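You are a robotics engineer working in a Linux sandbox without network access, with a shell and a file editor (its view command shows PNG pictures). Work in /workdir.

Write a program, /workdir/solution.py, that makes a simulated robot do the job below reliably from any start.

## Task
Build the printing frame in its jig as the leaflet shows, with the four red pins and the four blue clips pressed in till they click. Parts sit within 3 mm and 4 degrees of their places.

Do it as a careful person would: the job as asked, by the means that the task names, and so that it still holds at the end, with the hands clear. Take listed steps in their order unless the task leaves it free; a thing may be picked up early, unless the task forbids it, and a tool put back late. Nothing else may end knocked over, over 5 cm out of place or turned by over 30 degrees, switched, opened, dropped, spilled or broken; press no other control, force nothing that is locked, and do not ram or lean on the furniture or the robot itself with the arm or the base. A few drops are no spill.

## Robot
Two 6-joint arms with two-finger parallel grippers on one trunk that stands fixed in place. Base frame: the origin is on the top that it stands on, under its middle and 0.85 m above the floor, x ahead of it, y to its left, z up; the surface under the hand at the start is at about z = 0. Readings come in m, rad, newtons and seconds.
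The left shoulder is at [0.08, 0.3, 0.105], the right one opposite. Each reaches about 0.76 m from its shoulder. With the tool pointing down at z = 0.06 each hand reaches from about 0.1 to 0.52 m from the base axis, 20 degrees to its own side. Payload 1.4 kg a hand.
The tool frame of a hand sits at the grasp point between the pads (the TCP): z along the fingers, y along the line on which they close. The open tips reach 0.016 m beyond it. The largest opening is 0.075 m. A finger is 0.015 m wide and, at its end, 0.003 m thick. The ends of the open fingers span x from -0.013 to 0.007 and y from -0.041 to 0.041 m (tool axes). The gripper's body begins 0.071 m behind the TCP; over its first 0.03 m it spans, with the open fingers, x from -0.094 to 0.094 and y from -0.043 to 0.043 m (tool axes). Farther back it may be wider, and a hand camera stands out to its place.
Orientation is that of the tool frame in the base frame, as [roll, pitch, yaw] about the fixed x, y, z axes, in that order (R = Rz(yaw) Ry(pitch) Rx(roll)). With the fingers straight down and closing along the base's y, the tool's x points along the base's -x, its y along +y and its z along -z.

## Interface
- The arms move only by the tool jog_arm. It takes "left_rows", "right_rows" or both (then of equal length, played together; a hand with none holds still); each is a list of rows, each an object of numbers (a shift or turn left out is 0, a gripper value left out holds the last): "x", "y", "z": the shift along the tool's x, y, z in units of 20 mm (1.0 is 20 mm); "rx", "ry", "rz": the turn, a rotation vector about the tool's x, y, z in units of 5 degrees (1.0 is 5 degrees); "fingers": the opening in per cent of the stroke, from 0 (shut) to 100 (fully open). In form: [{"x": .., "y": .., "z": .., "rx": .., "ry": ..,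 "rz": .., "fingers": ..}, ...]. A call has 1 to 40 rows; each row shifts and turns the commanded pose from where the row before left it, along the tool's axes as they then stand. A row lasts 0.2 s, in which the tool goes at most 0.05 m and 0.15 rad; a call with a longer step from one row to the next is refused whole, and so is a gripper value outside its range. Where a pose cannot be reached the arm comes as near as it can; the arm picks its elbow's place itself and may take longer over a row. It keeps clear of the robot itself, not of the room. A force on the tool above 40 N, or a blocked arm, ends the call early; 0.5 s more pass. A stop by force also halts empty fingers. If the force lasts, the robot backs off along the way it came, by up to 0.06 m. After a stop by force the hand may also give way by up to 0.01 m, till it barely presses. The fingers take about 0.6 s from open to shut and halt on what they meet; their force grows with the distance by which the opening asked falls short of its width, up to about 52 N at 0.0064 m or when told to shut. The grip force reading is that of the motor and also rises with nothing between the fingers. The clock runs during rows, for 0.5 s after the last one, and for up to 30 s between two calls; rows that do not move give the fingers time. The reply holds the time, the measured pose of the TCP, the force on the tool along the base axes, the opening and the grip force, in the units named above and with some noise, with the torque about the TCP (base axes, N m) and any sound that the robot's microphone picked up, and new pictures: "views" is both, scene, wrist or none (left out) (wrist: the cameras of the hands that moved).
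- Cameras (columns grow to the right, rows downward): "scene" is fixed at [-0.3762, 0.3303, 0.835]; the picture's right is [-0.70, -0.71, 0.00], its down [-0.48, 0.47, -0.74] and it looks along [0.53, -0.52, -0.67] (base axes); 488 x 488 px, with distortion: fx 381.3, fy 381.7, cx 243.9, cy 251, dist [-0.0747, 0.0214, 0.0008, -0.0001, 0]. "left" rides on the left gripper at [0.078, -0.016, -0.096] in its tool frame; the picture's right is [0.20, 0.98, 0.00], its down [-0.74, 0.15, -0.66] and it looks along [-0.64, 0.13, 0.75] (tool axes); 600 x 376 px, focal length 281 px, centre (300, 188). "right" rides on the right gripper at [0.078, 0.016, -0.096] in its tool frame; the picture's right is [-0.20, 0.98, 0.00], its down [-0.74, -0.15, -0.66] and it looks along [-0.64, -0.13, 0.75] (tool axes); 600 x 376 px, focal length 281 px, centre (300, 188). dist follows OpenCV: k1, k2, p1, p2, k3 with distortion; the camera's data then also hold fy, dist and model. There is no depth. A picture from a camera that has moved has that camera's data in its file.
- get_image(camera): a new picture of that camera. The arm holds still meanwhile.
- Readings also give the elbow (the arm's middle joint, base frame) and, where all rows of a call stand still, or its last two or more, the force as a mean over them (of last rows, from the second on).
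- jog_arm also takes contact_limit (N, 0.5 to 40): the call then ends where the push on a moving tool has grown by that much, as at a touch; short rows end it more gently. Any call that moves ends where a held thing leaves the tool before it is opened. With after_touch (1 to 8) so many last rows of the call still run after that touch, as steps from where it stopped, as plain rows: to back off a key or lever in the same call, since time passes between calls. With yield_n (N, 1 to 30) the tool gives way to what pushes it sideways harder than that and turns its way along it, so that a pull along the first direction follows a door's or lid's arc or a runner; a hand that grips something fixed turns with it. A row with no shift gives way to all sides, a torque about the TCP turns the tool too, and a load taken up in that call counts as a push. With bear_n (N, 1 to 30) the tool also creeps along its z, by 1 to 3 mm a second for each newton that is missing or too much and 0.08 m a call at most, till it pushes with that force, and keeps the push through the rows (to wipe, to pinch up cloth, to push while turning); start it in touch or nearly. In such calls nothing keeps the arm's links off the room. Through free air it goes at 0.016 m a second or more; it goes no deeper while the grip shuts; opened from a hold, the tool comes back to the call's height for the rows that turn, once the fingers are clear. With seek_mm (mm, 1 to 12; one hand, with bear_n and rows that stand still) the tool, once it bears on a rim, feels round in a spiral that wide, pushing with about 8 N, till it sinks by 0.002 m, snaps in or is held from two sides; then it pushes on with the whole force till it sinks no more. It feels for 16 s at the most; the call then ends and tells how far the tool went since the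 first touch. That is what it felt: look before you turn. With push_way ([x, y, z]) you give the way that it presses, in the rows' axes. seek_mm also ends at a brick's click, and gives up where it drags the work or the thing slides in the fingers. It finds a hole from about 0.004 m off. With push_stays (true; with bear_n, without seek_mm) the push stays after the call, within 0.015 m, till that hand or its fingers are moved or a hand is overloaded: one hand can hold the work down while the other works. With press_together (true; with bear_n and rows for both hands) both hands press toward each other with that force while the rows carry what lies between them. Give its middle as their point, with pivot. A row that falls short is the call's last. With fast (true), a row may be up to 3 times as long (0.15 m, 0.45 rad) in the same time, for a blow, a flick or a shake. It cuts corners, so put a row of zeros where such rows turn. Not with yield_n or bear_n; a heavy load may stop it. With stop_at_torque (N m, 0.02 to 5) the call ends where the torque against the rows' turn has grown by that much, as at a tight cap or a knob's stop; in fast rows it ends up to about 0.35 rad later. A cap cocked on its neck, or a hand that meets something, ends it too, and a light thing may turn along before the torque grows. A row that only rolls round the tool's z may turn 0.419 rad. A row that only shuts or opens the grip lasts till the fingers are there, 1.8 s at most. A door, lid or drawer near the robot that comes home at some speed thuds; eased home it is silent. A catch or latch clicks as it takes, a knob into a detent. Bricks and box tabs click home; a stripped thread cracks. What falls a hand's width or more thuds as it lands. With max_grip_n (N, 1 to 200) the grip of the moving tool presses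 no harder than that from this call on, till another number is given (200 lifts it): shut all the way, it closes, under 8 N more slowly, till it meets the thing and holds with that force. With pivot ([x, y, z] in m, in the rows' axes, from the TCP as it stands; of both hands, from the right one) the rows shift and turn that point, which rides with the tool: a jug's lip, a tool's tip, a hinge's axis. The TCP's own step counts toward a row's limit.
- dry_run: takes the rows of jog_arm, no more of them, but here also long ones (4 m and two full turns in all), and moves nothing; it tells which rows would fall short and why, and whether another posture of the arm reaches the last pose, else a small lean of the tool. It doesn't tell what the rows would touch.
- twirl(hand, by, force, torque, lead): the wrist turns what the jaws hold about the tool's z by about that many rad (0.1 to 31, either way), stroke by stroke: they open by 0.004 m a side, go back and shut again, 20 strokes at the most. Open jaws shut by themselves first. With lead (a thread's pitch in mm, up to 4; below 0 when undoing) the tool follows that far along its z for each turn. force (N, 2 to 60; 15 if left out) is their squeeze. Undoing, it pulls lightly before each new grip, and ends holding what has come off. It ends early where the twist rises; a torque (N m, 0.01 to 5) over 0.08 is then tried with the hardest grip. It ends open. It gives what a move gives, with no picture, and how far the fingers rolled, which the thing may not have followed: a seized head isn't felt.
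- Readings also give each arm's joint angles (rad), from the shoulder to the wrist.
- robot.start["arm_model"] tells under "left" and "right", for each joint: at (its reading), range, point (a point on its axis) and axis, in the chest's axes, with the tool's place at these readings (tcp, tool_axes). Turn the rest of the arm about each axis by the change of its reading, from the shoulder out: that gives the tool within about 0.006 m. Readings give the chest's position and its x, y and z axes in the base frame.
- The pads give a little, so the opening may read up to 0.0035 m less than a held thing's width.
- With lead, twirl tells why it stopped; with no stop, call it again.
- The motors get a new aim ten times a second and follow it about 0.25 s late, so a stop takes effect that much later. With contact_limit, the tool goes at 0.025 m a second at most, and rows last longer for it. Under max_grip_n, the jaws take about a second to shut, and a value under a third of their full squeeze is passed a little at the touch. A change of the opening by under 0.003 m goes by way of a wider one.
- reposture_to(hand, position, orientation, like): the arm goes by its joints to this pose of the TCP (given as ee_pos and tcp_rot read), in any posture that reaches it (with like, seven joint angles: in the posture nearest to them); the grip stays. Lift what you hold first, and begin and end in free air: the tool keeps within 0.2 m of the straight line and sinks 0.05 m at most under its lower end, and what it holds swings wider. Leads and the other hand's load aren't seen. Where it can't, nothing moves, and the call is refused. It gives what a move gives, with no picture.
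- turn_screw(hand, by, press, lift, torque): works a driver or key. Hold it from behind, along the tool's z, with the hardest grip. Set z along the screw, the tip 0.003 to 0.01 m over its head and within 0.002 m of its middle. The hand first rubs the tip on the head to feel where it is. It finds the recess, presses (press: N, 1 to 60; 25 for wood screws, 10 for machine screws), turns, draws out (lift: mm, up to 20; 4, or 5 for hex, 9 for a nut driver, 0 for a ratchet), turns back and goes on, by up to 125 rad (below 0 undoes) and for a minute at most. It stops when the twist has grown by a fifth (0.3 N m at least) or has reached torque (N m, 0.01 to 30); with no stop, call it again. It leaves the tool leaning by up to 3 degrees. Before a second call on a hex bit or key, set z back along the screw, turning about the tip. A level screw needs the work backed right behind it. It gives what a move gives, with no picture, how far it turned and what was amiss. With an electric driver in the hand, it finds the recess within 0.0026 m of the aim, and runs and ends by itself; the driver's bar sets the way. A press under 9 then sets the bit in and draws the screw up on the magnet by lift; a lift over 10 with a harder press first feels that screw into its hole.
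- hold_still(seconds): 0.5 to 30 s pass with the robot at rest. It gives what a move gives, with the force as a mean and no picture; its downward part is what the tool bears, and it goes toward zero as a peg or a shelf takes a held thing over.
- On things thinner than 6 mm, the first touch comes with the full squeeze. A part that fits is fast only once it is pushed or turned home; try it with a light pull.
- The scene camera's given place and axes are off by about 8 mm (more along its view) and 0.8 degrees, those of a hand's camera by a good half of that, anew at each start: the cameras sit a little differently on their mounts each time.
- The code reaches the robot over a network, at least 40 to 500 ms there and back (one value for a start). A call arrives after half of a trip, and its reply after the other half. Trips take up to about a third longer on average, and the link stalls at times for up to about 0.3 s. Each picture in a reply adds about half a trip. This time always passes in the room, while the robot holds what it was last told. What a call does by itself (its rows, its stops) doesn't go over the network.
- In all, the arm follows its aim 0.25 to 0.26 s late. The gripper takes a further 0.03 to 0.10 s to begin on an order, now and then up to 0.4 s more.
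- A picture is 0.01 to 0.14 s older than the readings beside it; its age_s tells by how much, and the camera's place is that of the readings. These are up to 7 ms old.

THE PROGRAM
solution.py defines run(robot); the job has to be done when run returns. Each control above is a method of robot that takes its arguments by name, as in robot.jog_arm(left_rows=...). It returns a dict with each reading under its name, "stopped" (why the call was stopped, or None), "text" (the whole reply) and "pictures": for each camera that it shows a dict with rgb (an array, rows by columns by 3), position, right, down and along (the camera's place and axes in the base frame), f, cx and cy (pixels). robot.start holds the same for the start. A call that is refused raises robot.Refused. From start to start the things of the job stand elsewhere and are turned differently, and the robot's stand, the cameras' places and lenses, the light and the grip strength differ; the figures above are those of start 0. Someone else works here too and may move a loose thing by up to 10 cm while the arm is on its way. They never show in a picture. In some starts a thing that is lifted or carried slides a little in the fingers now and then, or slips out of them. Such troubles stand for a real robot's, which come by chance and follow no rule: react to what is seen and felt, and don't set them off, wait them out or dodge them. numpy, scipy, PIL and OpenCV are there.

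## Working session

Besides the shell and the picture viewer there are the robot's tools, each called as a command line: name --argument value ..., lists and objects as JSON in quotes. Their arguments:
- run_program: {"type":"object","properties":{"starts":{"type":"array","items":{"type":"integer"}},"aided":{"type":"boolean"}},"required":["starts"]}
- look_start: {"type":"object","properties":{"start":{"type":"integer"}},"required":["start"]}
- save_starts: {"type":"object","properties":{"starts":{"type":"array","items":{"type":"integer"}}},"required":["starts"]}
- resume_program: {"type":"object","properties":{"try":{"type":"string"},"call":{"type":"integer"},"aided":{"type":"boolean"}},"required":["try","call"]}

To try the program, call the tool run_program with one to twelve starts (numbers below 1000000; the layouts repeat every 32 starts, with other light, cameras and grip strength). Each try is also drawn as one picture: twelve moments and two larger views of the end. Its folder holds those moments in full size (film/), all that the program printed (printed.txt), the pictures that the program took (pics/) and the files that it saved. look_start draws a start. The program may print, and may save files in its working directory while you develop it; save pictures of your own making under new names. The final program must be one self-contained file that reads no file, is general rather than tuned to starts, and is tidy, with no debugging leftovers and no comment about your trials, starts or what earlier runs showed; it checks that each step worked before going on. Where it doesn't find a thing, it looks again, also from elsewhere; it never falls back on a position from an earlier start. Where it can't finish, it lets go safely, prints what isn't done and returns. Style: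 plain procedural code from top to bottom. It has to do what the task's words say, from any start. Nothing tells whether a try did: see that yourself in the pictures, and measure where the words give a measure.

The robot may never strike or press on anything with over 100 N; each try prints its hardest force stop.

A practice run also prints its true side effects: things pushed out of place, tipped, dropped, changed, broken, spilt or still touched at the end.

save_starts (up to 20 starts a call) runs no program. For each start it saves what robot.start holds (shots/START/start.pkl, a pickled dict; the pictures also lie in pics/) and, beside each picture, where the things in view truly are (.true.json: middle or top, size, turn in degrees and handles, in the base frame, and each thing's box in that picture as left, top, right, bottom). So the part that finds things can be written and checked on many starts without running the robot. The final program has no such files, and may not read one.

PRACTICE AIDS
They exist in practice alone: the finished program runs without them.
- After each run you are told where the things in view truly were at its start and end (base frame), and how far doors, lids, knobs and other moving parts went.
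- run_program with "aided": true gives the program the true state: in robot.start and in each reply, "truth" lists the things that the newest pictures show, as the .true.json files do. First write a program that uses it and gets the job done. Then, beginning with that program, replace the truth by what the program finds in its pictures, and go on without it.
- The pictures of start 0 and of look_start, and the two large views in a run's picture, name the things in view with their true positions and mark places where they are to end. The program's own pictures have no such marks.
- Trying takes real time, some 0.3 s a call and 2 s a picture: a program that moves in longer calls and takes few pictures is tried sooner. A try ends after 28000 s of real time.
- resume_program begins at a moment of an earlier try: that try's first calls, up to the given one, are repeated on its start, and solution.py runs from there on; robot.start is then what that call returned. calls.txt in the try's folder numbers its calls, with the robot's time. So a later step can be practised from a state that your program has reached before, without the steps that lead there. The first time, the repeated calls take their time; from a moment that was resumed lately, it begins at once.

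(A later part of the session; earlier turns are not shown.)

```bash
cd /workdir; cat src/00_head* src/10_shapes* src/20_arms* src/22_room*
```

```text
"""Builds the printing frame in its jig: long bars, short bars, pins, mesh panel, clips.

The arms' readings are some degrees off, so each arm first calibrates itself and its camera
on the jig. Parts are found by colour, measured by fitting their edges in the hand cameras,
and measured again in the fingers before they are set down.

Poses are 4 x 4 matrices in the base frame, lengths are in metres unless MM is beside them.
A part's own frame has x along it, y toward its rebate and z up from its underside.
"""
import contextlib
import itertools
from types import SimpleNamespace

import cv2
import numpy as np
from scipy.optimize import linear_sum_assignment
from scipy.spatial import ConvexHull
from scipy.spatial.transform import Rotation

MM = 0.001
DEG = np.pi / 180


class Stuck(Exception):
    """A step failed for good."""


# ---------------------------------------------------------------- poses

def pose(shift=(0, 0, 0), turn=(0, 0, 0)):
    result = np.eye(4)
    result[:3, :3] = cv2.Rodrigues(np.array(turn, float))[0]
    result[:3, 3] = shift
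    return result


def flat_pose(x, y, z, yaw=0.0):
    return pose((x, y, z), (0, 0, yaw))


def inverse(frame):
    result = np.eye(4)
    result[:3, :3] = frame[:3, :3].T
    result[:3, 3] = -frame[:3, 3] @ frame[:3, :3]
    return result


def between(start, end):
    """Shift and turn from one pose to another, in the axes of the first."""
    step = inverse(start) @ end
    return np.r_[step[:3, 3], Rotation.from_matrix(step[:3, :3]).as_rotvec()]


def nudged(frame, step):
    return frame @ pose(step[:3], step[3:6])


def raised(frame, height):
    return pose((0, 0, height)) @ frame


def placed(frame, points):
    return np.asarray(points, float) @ frame[:3, :3].T + frame[:3, 3]


def yaw_of(frame):
    return np.arctan2(frame[1, 0], frame[0, 0])


def levelled(frame, height):
    return flat_pose(*frame[:2, 3], height, yaw_of(frame))


def tilt_of(frame):
    return np.arccos(np.clip(frame[2, 2], -1, 1))


def length(vector):
    return np.linalg.norm(vector, axis=-1)


# ---------------------------------------------------------------- shapes

def box(x0, x1, y0, y1, z0, z1):
    return np.sort(np.array([(x0, y0, z0), (x1, y1, z1)], float), axis=0) * MM


def box_corners(block):
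    return np.array(list(itertools.product(*block.T)))


def lathe(x, y, profile, sides=36):
    """Points of an upright round body, from (height, radius) pairs."""
    angles = np.arange(sides) * 2 * np.pi / sides
    return np.array([(x + r * np.cos(a), y + r * np.sin(a), z)
                     for z, r in profile for a in angles]) * MM


def walls_of(points):
    """The planes that bound a convex body, as rows (normal, offset)."""
    return np.unique(ConvexHull(points).equations.round(6), axis=0)


def within(points, blocks):
    return np.any([((points > b[0]) & (points < b[1])).all(1) for b in blocks], axis=0)


def face_rims(blocks, pitch):
    """Samples on the rims of the open faces of joined boxes: point, way into the face, normal."""
    axes, samples, hair = np.eye(3), [], 0.1 * MM
    for block, (up, across, along), top, side in itertools.product(
            blocks, itertools.permutations(range(3)), (0, 1), (0, 1)):
        count = max(1, round((block[1, along] - block[0, along]) / pitch))
        points = np.zeros((count, 3))
        points[:, up], points[:, across] = block[top, up], block[side, across]
        points[:, along] = np.linspace(block[0, along], block[1, along], 2 * count + 1)[1::2]
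        normal, inward = axes[up] * (2 * top - 1), axes[across] * (1 - 2 * side)
        covered = within(points + hair * (normal + inward), blocks)
        goes_on = within(points - hair * (normal + inward), blocks)
        walled = within(points + hair * (normal - inward), blocks)
        samples += [(p, inward, normal) for p in points[~covered & (walled | ~goes_on)]]
    return samples


def hole_rim(x, y, z, radius, up, count=20):
    ways = lathe(0, 0, [(0, 1)], count) / MM
    return [((np.array([x, y, z]) + radius * way) * MM, way, np.array([0, 0, up])) for way in ways]


def make_shape(key, blocks=(), rims=(), dots=(), rounds=(), bodies=()):
    """key weighs red, green and blue so that the part's faces outshine what is round them.
    dots are the rims of small spots of another colour, rounds are bodies that are known by their outline."""
    bodies = [box_corners(b) for b in blocks] + list(bodies)
    corners, rims = np.vstack(bodies), np.array([*rims, *dots]).reshape(-1, 3, 3)
    shape = SimpleNamespace(key=key, rims=rims, is_dot=np.arange(len(rims))[::-1] < len(dots), rounds=rounds,
                            bodies=bodies, solids=[walls_of(body) for body in bodies], corners=corners,
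                            skin=np.vstack([corners, rims[::5, 0]]), middle=(corners.min(0) + corners.max(0)) / 2,
                            size=length(np.ptp(corners, axis=0)) / 2)
    shape.pieces = [(shape, np.eye(4))]
    return shape


PLATE, STOP_TOP, BAR_HEIGHT, LAP, REBATE_FLOOR, PEG_TOP = 16, 25, 24, 12, 20, 33
PEGS = [(x, 3.3) for x in (-68, -32, 32, 68)]
PIN_SHAFT = [(0, 2.1), (4, 3.9), (22, 3.9)]
PIN_HEAD = [(22, 8.2), (23, 8.9), (32, 8.9), (33, 8.2)]
SIGNS = list(itertools.product((1, -1), repeat=2))


def jig_shape():
    stops, rims = [], []
    for sx, sy in SIGNS:
        for (x0, x1, y0, y1), ramp_side in (((133.5, 141, 71.5, 111), (sx, 0, 0)),
                                            ((90, 131, 103.5, 111), (0, sy, 0)),
                                            ((65.5, 94, 58.5, 66.5), (0, -sy, 0))):
            stops.append(box(sx * x0, sx * x1, sy * y0, sy * y1, PLATE, STOP_TOP))
            rims += [r for r in face_rims(stops[-1:], 3 * MM)
                     if r[2][2] > 0 and r[1] @ ramp_side < 0.5]
    return make_shape((1, 1, 1), stops + [box(-145, 145, -115, 115, 0, PLATE)], rims)


def plate_shape():
    blocks = [box(-145, 145, -115, 115, 0, PLATE)]
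    return make_shape((2, -1, -1), blocks, face_rims(blocks, 8 * MM))


def rack_shape():
    blocks = [box(-100, 100, -15, 15, 0, 24)]
    holes = [rim for x in (-75, -25, 25, 75) for rim in hole_rim(x, 0, 24, 4.4, 1, 12)]
    return make_shape((1, 0, -1), blocks, face_rims(blocks, 4 * MM) + holes)


def long_bar_shape():
    blocks = [box(-130, 130, -15, 15, 0, LAP), box(-99.4, 99.4, -15, 15, LAP, REBATE_FLOOR),
              box(-99.4, 99.4, -15, 8.8, REBATE_FLOOR, BAR_HEIGHT)]
    rims = face_rims(blocks, 3 * MM)
    for x in (-115, 115):
        rims += hole_rim(x, 0, LAP, 4.5, 1) + hole_rim(x, 0, 0, 4.5, -1)
    return make_shape((1, 0, -1), blocks, rims, [rim for x, y in PEGS for rim in hole_rim(x, y, PEG_TOP, 1.8, 1, 12)],
                      bodies=[lathe(x, y, [(BAR_HEIGHT, 2.8), (PEG_TOP, 1.6)], 6) for x, y in PEGS])


def short_bar_shape():
    blocks = [box(-69.4, 69.4, -15, 15, 0, REBATE_FLOOR), box(-69.4, 69.4, -15, 8.8, REBATE_FLOOR, BAR_HEIGHT),
              box(69.4, 100, -15, 15, LAP, BAR_HEIGHT), box(-69.4, -100, -15, 15, LAP, BAR_HEIGHT)]
    rims = face_rims(blocks, 3 * MM)
    for x in (-85, 85):
        rims += hole_rim(x, 0, BAR_HEIGHT, 4.5, 1) + hole_rim(x, 0, LAP, 4.5, -1)
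    return make_shape((1, 0, -1), blocks, rims)


def mesh_shape():
    rim = [box(-98, 98, 61 * s, 75 * s, 0, 4) for s in (1, -1)]
    rim += [box(91 * s, 105 * s, -68, 68, 0, 4) for s in (1, -1)]
    rim += [box(91 * s, 103.2 * s, -29.5, 29.5, 4, 15) for s in (1, -1)]
    return make_shape((0, 0, 1), rim + [box(-91, 91, -61, 61, 0.5, 1)], face_rims(rim, 4 * MM))


def clip_shape():
    """Its rounded edges make it look a little smaller than 60 x 22 x 10 mm."""
    blocks = [box(-29.83, 29.83, -10.83, 10.83, 0.17, 9.83)]
    rims = face_rims(blocks, 2 * MM)
    for x in (-18, 18):
        rims += hole_rim(x, 0, 9.83, 3.5, 1) + hole_rim(x, 0, 0.17, 3.5, -1)
    return make_shape((-1, 0, 1), blocks, rims)


def pin_shape():
    return make_shape((1, -1, 0), rounds=[lathe(0, 0, PIN_SHAFT), lathe(0, 0, PIN_HEAD)],
                      bodies=[lathe(0, 0, PIN_SHAFT, 12), lathe(0, 0, PIN_HEAD, 18)])


SHAPES = {"jig": jig_shape(), "plate": plate_shape(), "pin rack": rack_shape(),
          "long bar": long_bar_shape(), "short bar": short_bar_shape(), "mesh": mesh_shape(),
          "clip": clip_shape(), "pin": pin_shape()}
BOARD = 8 * MM


def places(turns, spots):
    return [flat_pose(0, 0, PLATE * MM, turn * DEG) @ pose(np.multiply(spot, MM)) for turn in turns for spot in spots]


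# Where the parts belong, in the jig's axes and in the leaflet's order. Once pinned, the frame is one body.
PLACES = {"long bar": places((0, 180), [(0, -85, 0)]),
          "short bar": places((90, 270), [(0, -115, 0)]),
          "pin": places((0, 180), [(-115, -85, 2), (115, -85, 2)]),
          "mesh": places([0], [(0, 0, REBATE_FLOOR)]),
          "clip": places((0, 180), [(x, -85 + PEGS[0][1], BAR_HEIGHT) for x in (-50, 50)])}
IN_FRAME = ("long bar", "short bar", "pin")
SHAPES["frame"] = SimpleNamespace(pieces=[(SHAPES[kind], place) for kind in IN_FRAME for place in PLACES[kind]])

# Colours as hue, the hue's leeway, least and most saturation, and the chroma that counts in full.
BROWN, WOOD, GREEN = (10, 22, 0.13, 0.6, 8), (36, 11, 0.3, 0.8, 30), (125, 55, 0.05, 0.3, 4)
BLUE, RED, YELLOW = (223, 13, 0.35, 1.1, 140), (0, 13, 0.45, 1.1, 130), (50, 9, 0.5, 1.1, 60)


def kind_facts(count, colour, patch, levels, leaning):
    """How many there are, the patch that they show from above and how high over the ground,
    and how far they may lean about x and y."""
    return SimpleNamespace(count=count, colour=colour, patch=np.array(patch) * MM, levels=np.array(levels) * MM,
                           doubt=np.r_[6 * MM, 6 * MM, 5 * MM, leaning, 0.1])


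KINDS = {"long bar": kind_facts(2, WOOD, (260, 30), [20], (0.15, 0.03)),
         "pin rack": kind_facts(1, WOOD, (200, 30), [24], (0.002, 0.002)),
         "short bar": kind_facts(2, WOOD, (200, 30), [22], (0.15, 0.03)),
         "pin": kind_facts(4, RED, (18, 18), [29, 9], (0.2, 0.2)),
         "mesh": kind_facts(1, YELLOW, (182, 122), [4], (0.03, 0.03)),
         "clip": kind_facts(4, BLUE, (60, 22), [9], (0.2, 0.12))}


def new_part(kind, frame):
    """seat is the place in the frame that the part has been put in, if any; home tells that it is done."""
    return SimpleNamespace(kind=kind, shape=SHAPES[kind], pose=frame, seat=None, home=False, failures=0)


def middle(part):
    return placed(part.pose, part.shape.middle)
# ---------------------------------------------------------------- the arms' geometry

JOINT_RANGE = np.array([(-2.5, -1.5, 0.42, -1.52, 0.3, -2.045), (2.5, 2.0, 3.0, 1.52, 2.84, 2.045)])
JOINT_AXES = np.array([(0, 0, 1), (0, 1, 0), (0, 1, 0), (0, 1, 0), (-1, 0, 0), (0, 0, 1)])
FOOT, SHOULDER, UPPER_ARM, FOREARM = (0.06, 0.3), (0.02, 0, 0.105), 0.264, (-0.06, 0, 0.245)
WRIST, TCP, HAND_WEIGHT_AT = 0.074, (0.044, 0, 0.1663), (-0.035, 0, -0.09)


def links(arm, joints):
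    """The frame of each joint and, last, of the tool, in an arm without errors."""
    shifts = [(FOOT[0], FOOT[1] * arm.side, 0), SHOULDER, (0, 0, UPPER_ARM), FOREARM, (0, 0, WRIST), (0, 0, 0)]
    turns = JOINT_AXES * (joints - (0, 0, 0, 0, np.pi / 2, 0))[:, None]
    return np.array(list(itertools.accumulate([*map(pose, shifts, turns), pose(TCP)], np.matmul)))


def jacobian(frames, point):
    axes = np.einsum("jab,jb->ja", frames[:6, :3, :3], JOINT_AXES)
    return np.vstack([np.cross(axes, point - frames[:6, :3, 3]).T, axes.T])


def plain_joints(arm, tool):
    """Joint angles of an arm without errors for one or many tool poses; nan out of reach."""
    wrist = tool[..., :3, 3] - tool[..., :3, :3] @ TCP - (FOOT[0], FOOT[1] * arm.side, 0)
    swing = np.arctan2(wrist[..., 1], wrist[..., 0])
    cos, sin = np.cos(swing)[..., None], np.sin(swing)[..., None]
    outward, sideways = cos * tool[..., 0, :3] + sin * tool[..., 1, :3], cos * tool[..., 1, :3] - sin * tool[..., 0, :3]
    pitch = np.arctan2(outward[..., 2], tool[..., 2, 2]) % (2 * np.pi)
    out = length(wrist[..., :2]) - SHOULDER[0] - WRIST * np.sin(pitch)
    up = wrist[..., 2] - SHOULDER[2] - WRIST * np.cos(pitch)
    forearm = length(FOREARM)
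    with np.errstate(invalid="ignore"):
        bend = np.arccos((out ** 2 + up ** 2 - UPPER_ARM ** 2 - forearm ** 2) / (2 * UPPER_ARM * forearm))
    shoulder = np.arctan2(out, up) - np.arctan2(forearm * np.sin(bend), UPPER_ARM + forearm * np.cos(bend))
    elbow = bend - np.arctan2(FOREARM[0], FOREARM[2])
    return np.stack([swing, shoulder, elbow, pitch - shoulder - elbow,
                     np.arccos(np.clip(-sideways[..., 2], -1, 1)),
                     np.arctan2(sideways[..., 0], sideways[..., 1])], axis=-1)


# What the readings miss, as usual value and spread: the foot's pose, the joints' zeros, their sag
# per metre of the hand's lever, their play, and the camera's pose on its mount.
AT_FOOT, ZERO, SAG, PLAY, MOUNT = (slice(k, k + 6) for k in range(0, 30, 6))
USUAL_ERRORS = np.array([(0, 0, 0, 0, -13, 0), (0, 0, 0, 0, 0, 0), (0, 22, 0, 120, 75, 4),
                         (-2.7, -1.2, 0, -1.3, -2.8, -1.8), (0, 0, 0, 0, 0, 0)]).ravel() * 1e-3
ERROR_SPREAD = np.array([(3, 3, 3, 5, 6, 1), (12, 10, 10, 45, 45, 45), (0.1, 6, 12, 25, 20, 5),
                         (0.4, 0.4, 0.4, 0.4, 0.4, 0.4), (3, 3, 7, 5, 5, 5)]).ravel() * 1e-3


def levers(arm, angles):
    """The lever of the hand's weight about each joint."""
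    frames = links(arm, angles)
    return -jacobian(frames, placed(frames[-1], HAND_WEIGHT_AT))[2]


def joint_errors(arm, errors, readings, way):
    """What the readings lack of the true angles; way tells how each joint last turned."""
    return errors[ZERO] + errors[SAG] * levers(arm, readings + errors[ZERO]) + errors[PLAY] * way


def foot_error(arm, errors):
    foot = pose((FOOT[0], FOOT[1] * arm.side, 0))
    return nudged(foot, errors[AT_FOOT]) @ inverse(foot)


def true_tool(arm, errors, readings, way):
    return foot_error(arm, errors) @ links(arm, readings + joint_errors(arm, errors, readings, way))[-1]


def tool_of(arm):
    return true_tool(arm, arm.errors, arm.readings, arm.way)


def angles_of(arm):
    return arm.readings + joint_errors(arm, arm.errors, arm.readings, arm.way)


def angles_for(arm, tool):
    return plain_joints(arm, inverse(foot_error(arm, arm.errors)) @ tool)


def tool_at(arm, angles):
    return foot_error(arm, arm.errors) @ links(arm, angles)[-1]


def joint_room(arm, angles):
    """How far the tightest joint is from the end of its range; below zero out of reach."""
    readings = angles - arm.errors[ZERO]
    room = np.minimum(readings - JOINT_RANGE[0], JOINT_RANGE[1] - readings).min(-1)
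    return np.nan_to_num(room, nan=-1.0)


def crowds(arm, tools):
    """Whether the hand or the wrist would come too near the other arm."""
    points = np.array([(0, 0, 0), (0.08, 0, -0.1), (-0.044, 0, -0.24)]) @ np.swapaxes(tools[..., :2, :3], -1, -2)
    return length(points + tools[..., None, :2, 3] - (FOOT[0], -FOOT[1] * arm.side)).min(-1) < 0.16


# ---------------------------------------------------------------- the hand's shape

STROKE, TIP = 75 * MM, 15 * MM
FINGER = [(15, -3, 7.7, 2.5), (-13, -22, 8.2, 6.5), (-50, -46, 8.5, 25), (-64, -50, 9, 25)]
HAND_BODY = [box(-94, 12, -45, 45, -170, -64), box(12, 94, -35, 35, -125, -78)]


def finger_parts(gap):
    """Corners of the fingers' convex pieces in the tool frame, from FINGER's cuts (z, x, x, thickness)."""
    cuts = [np.array([(x, y, z) for x in (near, far) for y in (0, thick)]) * MM + (0, gap / 2, 0)
            for z, far, near, thick in FINGER]
    return [np.vstack(pair) * (1, side, 1) for pair in zip(cuts, cuts[1:]) for side in (1, -1)]


def finger_skin():
    """Points on the shut fingers, and the side toward which each opens."""
    points = []
    for z in np.r_[15:-13:-4, -13:-65:-10]:
        far, near, thick = (np.interp(-z, -np.array(FINGER)[:, 0], column) for column in np.array(FINGER).T[1:])
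        points += [(x, y, z) for x in np.linspace(far, near, 4) for y in (0, thick)]
    return np.vstack([points, np.multiply(points, (1, -1, 1))]) * MM, np.repeat([1, -1], len(points))


def body_skin(margin=6 * MM):
    points = []
    for low, high in HAND_BODY:
        grid = np.array(list(itertools.product(*map(np.linspace, low - margin, high + margin, (8, 7, 3)))))
        points.append(grid[~within(grid, [(low, high)]) & (grid[:, 2] > low[2]) | (grid[:, 2] > high[2])])
    return np.vstack(points)


(FINGER_SKIN, FINGER_SIDE), BODY_SKIN = finger_skin(), body_skin()


def hand_skin(gaps):
    """Points on the hand in the tool frame, for one or many openings."""
    sides = np.r_[FINGER_SIDE, np.zeros(len(BODY_SKIN))][:, None] * (0, 0.5, 0)
    return np.vstack([FINGER_SKIN, BODY_SKIN]) + np.multiply.outer(gaps, sides)


def lowest(frames, points):
    """Height of the lowest of these points, for one or many poses of their frame."""
    return (frames[..., 2, :3] @ points.T).min(-1) + frames[..., 2, 3]
# ---------------------------------------------------------------- maps of heights

WORK_AREA = np.array([(-0.04, -0.92), (0.76, 0.56)])
MAP_X, MAP_Y = np.meshgrid(*(np.arange(low, high - MM / 2, MM) for low, high in WORK_AREA.T), indexing="ij")


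def cells(points):
    index = np.rint((points[..., :2] - WORK_AREA[0]) / MM).astype(int)
    return tuple(np.clip(index[..., k], 0, MAP_X.shape[k] - 1) for k in (0, 1))


def widened(heights, millimetres):
    return cv2.dilate(heights, cv2.getStructuringElement(cv2.MORPH_ELLIPSE, (2 * millimetres + 1,) * 2))


def walls_round(jig_place):
    """Heights of the robot's trunk and feet, and of the leaflet and ink that stand behind the jig."""
    robot = (np.hypot(MAP_X, MAP_Y) < 0.05) | (np.hypot(MAP_X - FOOT[0], np.abs(MAP_Y) - FOOT[1]) < 0.07)
    behind = np.clip(4 * (MAP_X - jig_place[0] - 0.24), 0, 0.3) * (MAP_Y > jig_place[1] - 0.12)
    heights = np.maximum(0.6 * robot, behind)
    return np.float32(np.where(heights > 0, heights, -3 * MM))


def relief(parts):
    heights = np.full(MAP_X.shape, -1, np.float32)
    for body in sorted((placed(part.pose, b) for part in parts for b in part.shape.bodies), key=lambda b: b[:, 2].max()):
        outline = cv2.convexHull(np.int32((body[:, 1::-1] - WORK_AREA[0, ::-1]) / MM * 16))
        cv2.fillConvexPoly(heights, outline, float(body[:, 2].max()), shift=4)
    return heights


def clash(heights, frames, points):
    """How deep the deepest point lies under the map, for one or many poses of the points' frame."""
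    world = points @ np.swapaxes(frames[..., :3, :3], -1, -2) + frames[..., None, :3, 3]
    return (heights[cells(world)] - world[..., 2]).max(-1)
```

```bash
cd /workdir; cat src/25_motion* src/30_edges*
```

```text
# ---------------------------------------------------------------- moving

FRICTION = np.array([8, 2.5, 13, 21, 18, 15.5]) * 1e-3
FRICTION_PER_LEVER = np.array([0, 66, 18, 0, 0, 0]) * 1e-3
DROOP_PER_LEVER = np.array([0, -9, -13, 0, -38, 0]) * 1e-3
STIFFNESS = np.array([80, 80, 80, 10, 10, 10])
SMALLEST_TURN = np.array([0.8, 0.8, 0.8, 1.5, 1.5, 2.5]) * 1e-3
CLEAR_HEIGHT, CARRY_HEIGHT = 80 * MM, 66 * MM


def tool_reading(arm, reply):
    turn = Rotation.from_euler("xyz", reply[arm.name + "_tcp_rot"])
    return pose(reply[arm.name + "_ee_pos"], turn.as_rotvec())


def camera_reading(picture):
    turn = Rotation.from_matrix(np.column_stack([picture[k] for k in ("right", "down", "along")]))
    return pose(picture["position"], turn.as_rotvec())


def take_readings(arm, reply):
    arm.reply = reply
    arm.readings = plain_joints(arm, tool_reading(arm, reply))
    arm.gap = reply[arm.name + "_finger_gap"]
    arm.sounds += str(reply.get("heard") or "")
    arm.picture = (reply.get("pictures") or {}).get(arm.name)


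def new_arm(robot, name):
    """aim is the joints' command, bias what it needs beyond their friction, load what the hand holds."""
    arm = SimpleNamespace(robot=robot, name=name, side=1 if name == "left" else -1, errors=USUAL_ERRORS.copy(),
                          way=np.zeros(6), bias=np.zeros(6), load=None, grip=None, planned_grip=None,
                          picked_at=None, sounds="", parked=False, walls=None)
    take_readings(arm, robot.start)
    arm.mount = inverse(tool_reading(arm, robot.start)) @ camera_reading(robot.start["pictures"][name])
    regain(arm)
    return arm


def lead(arm, angles):
    """How far the aim has to be ahead of the joints for them to go on turning."""
    lever = levers(arm, angles)
    return arm.bias + DROOP_PER_LEVER * lever + arm.way * (FRICTION + FRICTION_PER_LEVER * np.abs(lever))


def regain(arm):
    """Sets the command to where the arm stands, when it is not known."""
    reply, arm.aim = arm.reply, arm.readings
    try:
        take_readings(arm, arm.robot.reposture_to(hand=arm.name, position=reply[arm.name + "_ee_pos"],
                                                  orientation=reply[arm.name + "_tcp_rot"],
                                                  like=reply[arm.name + "_joint angles"]))
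    except arm.robot.Refused:
        arm.aim = arm.readings + lead(arm, arm.readings)


def send(arm, aims, opening=None, picture=False, rest=1, **options):
    """Plays joint aims as rows, one row each unless the step is too long. Raises Stuck if they are cut short."""
    rows, frame, arm.parked = [], links(arm, arm.aim)[-1], False
    for begin, end in zip([arm.aim, *aims], aims):
        halves = np.array([links(arm, aim)[-1] for aim in np.linspace(begin, end, 3)])
        step = np.abs([between(*halves[:2]), between(*halves[1:])]).max(0) * 2
        for aim in np.linspace(begin, end, int(max(length(step[:3]) / 0.04, length(step[3:]) / 0.125)) + 2)[1:]:
            step, frame = between(frame, links(arm, aim)[-1]), links(arm, aim)[-1]
            rows.append(dict(zip(("x", "y", "z", "rx", "ry", "rz"), np.r_[step[:3] / 0.02, step[3:] / (5 * DEG)].tolist())))
    rows += [{"x": 0} for _ in range(rest)]
    if opening is not None:
        rows[0]["fingers"] = float(np.clip(100 * opening / STROKE, 0, 100))
    for first in range(0, len(rows), 40):
        views = "wrist" if picture and first + 40 >= len(rows) else "none"
        take_readings(arm, arm.robot.jog_arm(**{arm.name + "_rows": rows[first:first + 40]}, views=views, **options))
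        trouble = arm.reply["stopped"] or ("short by" in arm.reply["text"] and "it could not follow")
        if trouble:
            harmless = not (arm.reply["stopped"] or len(aims) or picture)
            regain(arm)
            if not harmless:
                raise Stuck(f"the {arm.name} arm was stopped: {trouble}")
    arm.aim = aims[-1] if len(aims) else arm.aim


def drive(arm, path, free=True, **options):
    """Takes the joints through these true angles, each aimed ahead by its friction.

    A free move is one that should touch nothing: its error goes into the bias.
    """
    aims, here, turned = [arm.aim], angles_of(arm), np.zeros(6, bool)
    for angles in path:
        turning = np.abs(angles - here) > SMALLEST_TURN
        arm.way, here = np.where(turning, np.sign(angles - here), arm.way), np.where(turning, angles, here)
        readings = here - joint_errors(arm, arm.errors, here - arm.errors[ZERO], arm.way)
        aims.append(np.where(turning, np.clip(readings + lead(arm, here), *JOINT_RANGE), aims[-1]))
        turned |= turning
    send(arm, aims[1:], **options)
    if free:
        arm.bias = np.clip(arm.bias + 0.25 * turned * np.clip(here - angles_of(arm), -0.015, 0.015), -0.02, 0.02)


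def eased(count):
    return (1 - np.cos(np.linspace(0, np.pi, count + 1)[1:])) / 2


def line(arm, begin, end, pace=12 * MM):
    """True angles along the straight line between two tool poses, as far as it can be reached."""
    step = between(begin, end)
    way = max(length(step[:3]), 0.2 * length(step[3:]))
    if way < 0.1 * MM:
        return []
    path = angles_for(arm, np.array([nudged(begin, step * share) for share in eased(int(way / pace) + 2)]))
    return list(itertools.takewhile(lambda angles: np.isfinite(angles).all(), path))


def miss(arm, tool):
    """How far the worst point of the load, or else of the fingertips, is from where this tool pose would have it.
    Height counts half."""
    points = placed(arm.grip, arm.load.shape.corners) if arm.load else box_corners(box(-15, 15, -15, 15, 0, 15))
    return length((placed(tool, points) - placed(tool_of(arm), points)) * (1, 1, 0.5)).max()


def settle(arm, tool, within, tries, free=True):
    for _ in range(tries):
        if miss(arm, tool) < within:
            break
        drive(arm, line(arm, tool_of(arm), tool, 6 * MM), free)


def bulk(arm):
    """Points on the hand and on what it holds, in the tool frame."""
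    points = hand_skin(arm.gap)
    return np.vstack([points, placed(arm.grip, arm.load.shape.skin)]) if arm.load else points


def lifted_clear(arm, angles, points, height):
    """These angles, or the like with the tool raised until none of the points is under that height."""
    for _ in range(30):
        tool = tool_at(arm, angles)
        lack = height - lowest(tool, points)
        if lack < 0.5 * MM:
            break
        higher = angles_for(arm, raised(tool, min(lack, 10 * MM)))
        angles = higher if joint_room(arm, higher) > 0.02 else angles - (0, 0.02, 0, 0, 0, 0)
    return angles


def crossing(arm, begin, end, points, height):
    """A way between two postures above that height, bowed in or out as far as the walls ask."""
    shares = eased(int(np.abs((end - begin) * (2, 2, 2, 1, 1, 1)).max() / (0.07 if arm.load else 0.1)) + 2)[:, None]
    walls, tried = widened(arm.walls, 12), []
    for bow in (0, -0.2, 0.2, -0.4, 0.4, -0.7):
        path = begin + (end - begin) * shares + bow * np.sin(np.pi * shares) * (0, 1, -1.35, 0.35, 0, 0)
        path = [lifted_clear(arm, angles, points, height) for angles in path]
        depth = clash(walls, np.array([tool_at(arm, angles) for angles in path]), points)
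        tried.append((np.clip(depth, 0, 0.03).sum() + 0.05 * abs(bow), path))
        if depth.max() < 0:
            break
    return min(tried, key=lambda t: t[0])[1]


def travel(arm, tool, **options):
    """Up, across and down to a tool pose."""
    points, goal = bulk(arm), angles_for(arm, tool)
    if joint_room(arm, goal) < 0:
        raise Stuck(f"the {arm.name} arm cannot reach")
    height = CARRY_HEIGHT if arm.load else CLEAR_HEIGHT
    begin, end = (lifted_clear(arm, angles, points, height) for angles in (angles_of(arm), goal))
    path = line(arm, tool_of(arm), tool_at(arm, begin), 20 * MM) + crossing(arm, begin, end, points, height)
    drive(arm, path + line(arm, tool_at(arm, end), tool), **options)


def park(arm):
    if not arm.parked:
        travel(arm, tool_at(arm, np.array([1.3 * arm.side, 0.1, 1.35, 1.3, np.pi / 2, 0])))
        arm.parked = True


def make_way(job, arm):
    for other in job.arms:
        if other is not arm:
            park(other)
# ---------------------------------------------------------------- fitting shapes to pictures

def project(view, points):
    """Pixel (as an array index) and depth of points in the base frame."""
    local = (points - view.camera[:3, 3]) @ view.camera[:3, :3]
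    depth = np.maximum(local[..., 2], 1e-3)
    return local[..., :2] / depth[..., None] * view.focal + view.centre, depth


def in_picture(view, pixels, border):
    size = np.array(view.rgb.shape[1::-1])
    return ((pixels > border) & (pixels < size - 1 - border)).all(-1)


def sample(image, pixels):
    grid = pixels.astype(np.float32)
    return cv2.remap(image, grid[..., 0], grid[..., 1], cv2.INTER_LINEAR, borderMode=cv2.BORDER_REPLICATE)


def smoothed(view):
    if "smooth" not in view.keyed:
        view.keyed["smooth"] = cv2.GaussianBlur(view.rgb, (0, 0), 0.6)
    return view.keyed["smooth"]


def hidden(eye, points, frame, solids, grow):
    """Which points lie behind one of the convex solids, each grown by so much."""
    back = inverse(frame)
    eye, rays = placed(back, eye), placed(back, points) - placed(back, eye)
    result = np.zeros(len(points), bool)
    for walls in solids:
        slope = rays @ walls[:, :3].T + 1e-12
        reach = (grow - walls[:, 3] - walls[:, :3] @ eye) / slope
        enter = np.where(slope < 0, reach, 0).max(1)
        result |= enter < np.where(slope > 0, reach, 1).min(1)
    return result


def round_outline(view, frame, body):
    """Points on a round body's outline, with the outline's direction, in the body's frame."""
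    pixels, _ = project(view, placed(frame, body))
    ring = cv2.convexHull(pixels.astype(np.float32), returnPoints=False)[:, 0]
    loop = np.r_[ring, ring[0]]
    way = np.r_[0, np.cumsum(length(np.diff(pixels[loop], axis=0)))]
    marks = np.linspace(0, way[-1], int(np.clip(way[-1] / 3, 10, 60)), endpoint=False)
    points, ahead, behind = (np.column_stack([np.interp(marks + lead, way, c, period=way[-1]) for c in body[loop].T])
                             for lead in (0, 0.7, -0.7))
    return points, ahead - behind, body.mean(0) - points


def visible_edges(view, shape, frame, others):
    """Edge samples that the view should show: points in the part's frame, normals in the picture,
    the change of colour that is expected along these, and whether they run across the part.

    On the outline that change is toward the part's own colour; within it, upper faces are the brighter ones.
    """
    eye = view.camera[:3, 3]
    points, inward, normals = shape.rims.transpose(1, 0, 2)
    sight, along = placed(inverse(frame), eye) - points, np.cross(normals, inward)
    facing = ((normals * sight).sum(1) > 0.12 * length(sight)) & ~(shape.is_dot & (length(sight) > 0.2))
    groups = [[values[facing] for values in (points, along, inward, normals @ frame[2, :3] > 0.6,
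                                             shape.is_dot, shape.is_dot | (np.abs(along[:, 0]) < 0.999))]]
    for number, body in enumerate(shape.rounds):
        points, along, inward = round_outline(view, frame, body)
        groups.append([points, along, inward, *(np.full(len(points), flag) for flag in (False, False, number > 0))])
    points, along, inward, upward, is_dot, across = (np.concatenate(values) for values in zip(*groups))
    world = placed(frame, points)
    pixels, depth = project(view, world)
    along, inward = (project(view, placed(frame, points + w / (length(w)[:, None] + 1e-12) * 1e-4))[0] - pixels
                     for w in (along, inward))
    normals = along[:, ::-1] * (1, -1) / (length(along)[:, None] + 1e-12)
    normals *= np.sign((normals * inward).sum(1))[:, None]
    seen = in_picture(view, pixels, 3) & (depth > 0.03)
    seen[seen] = ~hidden(eye, world[seen], frame, shape.solids, -0.1 * MM)
    seen[seen] = ~hidden(eye, world[seen], view.tool, view.hand, 1.2 * MM)
    near = [other for other in others if length(middle(other) - frame[:3, 3]) < other.shape.size + shape.size + 0.05]
    for other in near:
        seen[seen] = ~hidden(eye, world[seen], other.pose, other.shape.solids, -0.1 * MM)
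    beyond = placed(view.camera, np.c_[(pixels - normals - view.centre) / view.focal, np.ones(len(points))])[seen]
    inner = np.zeros(len(points), bool)
    for other_pose, solids in [(frame, shape.solids)] + [(o.pose, o.shape.solids) for o in near if o.shape.key == shape.key]:
        inner[seen] |= hidden(eye, beyond, other_pose, solids, 0)
    used = seen & (~inner | upward)
    keys = np.where((inner & ~is_dot)[used, None], (1, 1, 1), shape.key)
    return points[used], normals[used], keys / length(keys)[:, None], across[used]


def edges_of_pieces(view, shape, frame, others):
    """The visible edges of all of a shape's pieces, in the shape's frame."""
    pieces, edges = [SimpleNamespace(shape=piece, pose=frame @ offset) for piece, offset in shape.pieces], []
    for piece, (_, offset) in zip(pieces, shape.pieces):
        points, *rest = visible_edges(view, piece.shape, piece.pose, [*(p for p in pieces if p is not piece), *others])
        edges.append((placed(offset, points), *rest))
    return [np.concatenate(values) for values in zip(*edges)]


def find_edges(view, pixels, normals, keys, reach):
    """How far along each normal the nearest strong change of the expected kind lies, in pixels,
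    its trust (0 to 1), and how much of it is a rise in brightness (-1 to 1)."""
    steps = np.arange(-np.ceil(reach) - 1.5, np.ceil(reach) + 1.6, 0.5)
    line = pixels[:, None] + normals[:, None] * steps[:, None]
    side = normals[:, None, ::-1] * (1, -1)
    profile = sum(sample(smoothed(view), line + s * side) for s in (-1.2, 0, 1.2)) / 3
    change, steps = (profile[:, 4:] - profile[:, :-4]) / 2, steps[2:-2]
    rise, wanted = length(change), np.einsum("nsc,nc->ns", change, keys)
    shade = np.sqrt(np.clip(160 / (profile[:, 2:-2].max(2) + 1), 1, 3))
    worth = np.minimum(rise, 5 * wanted) * shade
    peak = (rise[:, 1:-1] >= rise[:, :-2]) & (rise[:, 1:-1] > rise[:, 2:])
    score = np.where(peak, np.sqrt(np.clip(worth[:, 1:-1], 0, 40)), 0) * np.exp(-(steps[1:-1] / reach) ** 2)
    rows, best = np.arange(len(rise)), score.argmax(1) + 1
    before, top, after = (rise[rows, best + k] for k in (-1, 0, 1))
    fine = np.clip((after - before) / np.maximum(2 * top - before - after, 1e-3) / 2, -0.5, 0.5)
    trust = np.clip((worth[rows, best] - 3) / 7, 0, 1) * (score.max(1) > 0)
    return steps[best] + 0.5 * fine, trust, change[rows, best].mean(1) * 3 ** 0.5 / (top + 1e-3)


def edge_terms(view, frame, edges, shift, reach):
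    """Misfit of each edge sample, its trust, and its slopes: for a step of the part, glare, a shift of the picture."""
    points, normals, keys, _ = edges
    pixels, depth = project(view, placed(frame, points))
    misfit, trust, brighter = find_edges(view, pixels + shift, normals, keys, reach)
    lean = -(normals * (pixels - view.centre)).sum(1)
    pull = np.c_[normals * view.focal, lean] / depth[:, None] @ view.camera[:3, :3].T @ frame[:3, :3]
    return misfit + normals @ shift, trust, np.c_[pull, np.cross(points, pull), -brighter], normals


def fit(shape, views, guess, doubt, reach=8, others=()):
    """Fits a shape's edges to the views. doubt is the spread round the guess, in the shape's axes or as columns.

    The result has the pose, its information matrix, the number of edge samples that were found
    where they belong (hits) and their share of those that should show, along and across (quality). Several views may
    each be a little shifted, as the camera's pose is not known exactly.
    """
    frame, step = guess, np.zeros(7 + 2 * len(views))
    prior = np.diag(1 / np.r_[np.ones(6), 0.3, np.full(2 * len(views), 1.5 if len(views) > 1 else 0.001)] ** 2)
    prior[:6, :6] = np.linalg.inv(doubt @ doubt.T if doubt.ndim == 2 else np.diag(doubt ** 2))
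    for turn, width in enumerate(np.r_[np.geomspace(max(reach, 2), 2, 5), 2, 2]):
        if turn % 2 == 0:
            edges = [edges_of_pieces(view, shape, frame, others) for view in views]
        terms = []
        for k, view in enumerate(views):
            if len(edges[k][0]):
                misfit, trust, slope, normals = edge_terms(view, frame, edges[k], step[7 + 2 * k:9 + 2 * k], width)
                terms.append((misfit, trust, np.c_[slope, np.kron(np.eye(len(views))[k], normals)]))
        if not terms:
            return SimpleNamespace(pose=guess, information=np.zeros((6, 6)), hits=0, quality=0.0)
        misfit, trust, slope = (np.concatenate(t) for t in zip(*terms))
        step[:6] = 0
        pull = prior[:, :6] @ between(frame, guess)
        for scale in width * np.array([0.8, 0.5, 0.3, 0.25]):
            weight = trust / (1 + ((misfit - slope @ step) / scale) ** 2) ** 2 / (0.5 * width) ** 2
            information = slope.T @ (slope * weight[:, None])
            step = np.linalg.solve(information + prior, slope.T @ (weight * misfit) + pull)
        frame = nudged(frame, step)
    hit, across = trust * (np.abs(misfit - slope @ step) < 0.9), np.concatenate([e[3] for e in edges])
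    quality = np.sqrt(np.prod([(hit[group].sum() + 3 * hit.mean()) / (group.sum() + 3) for group in (across, ~across)]))
    shared = information[:6, 6:] @ np.linalg.solve((information + prior)[6:, 6:], information[6:, :6])
    return SimpleNamespace(pose=frame, information=information[:6, :6] - shared, hits=hit.sum(), quality=quality)
```

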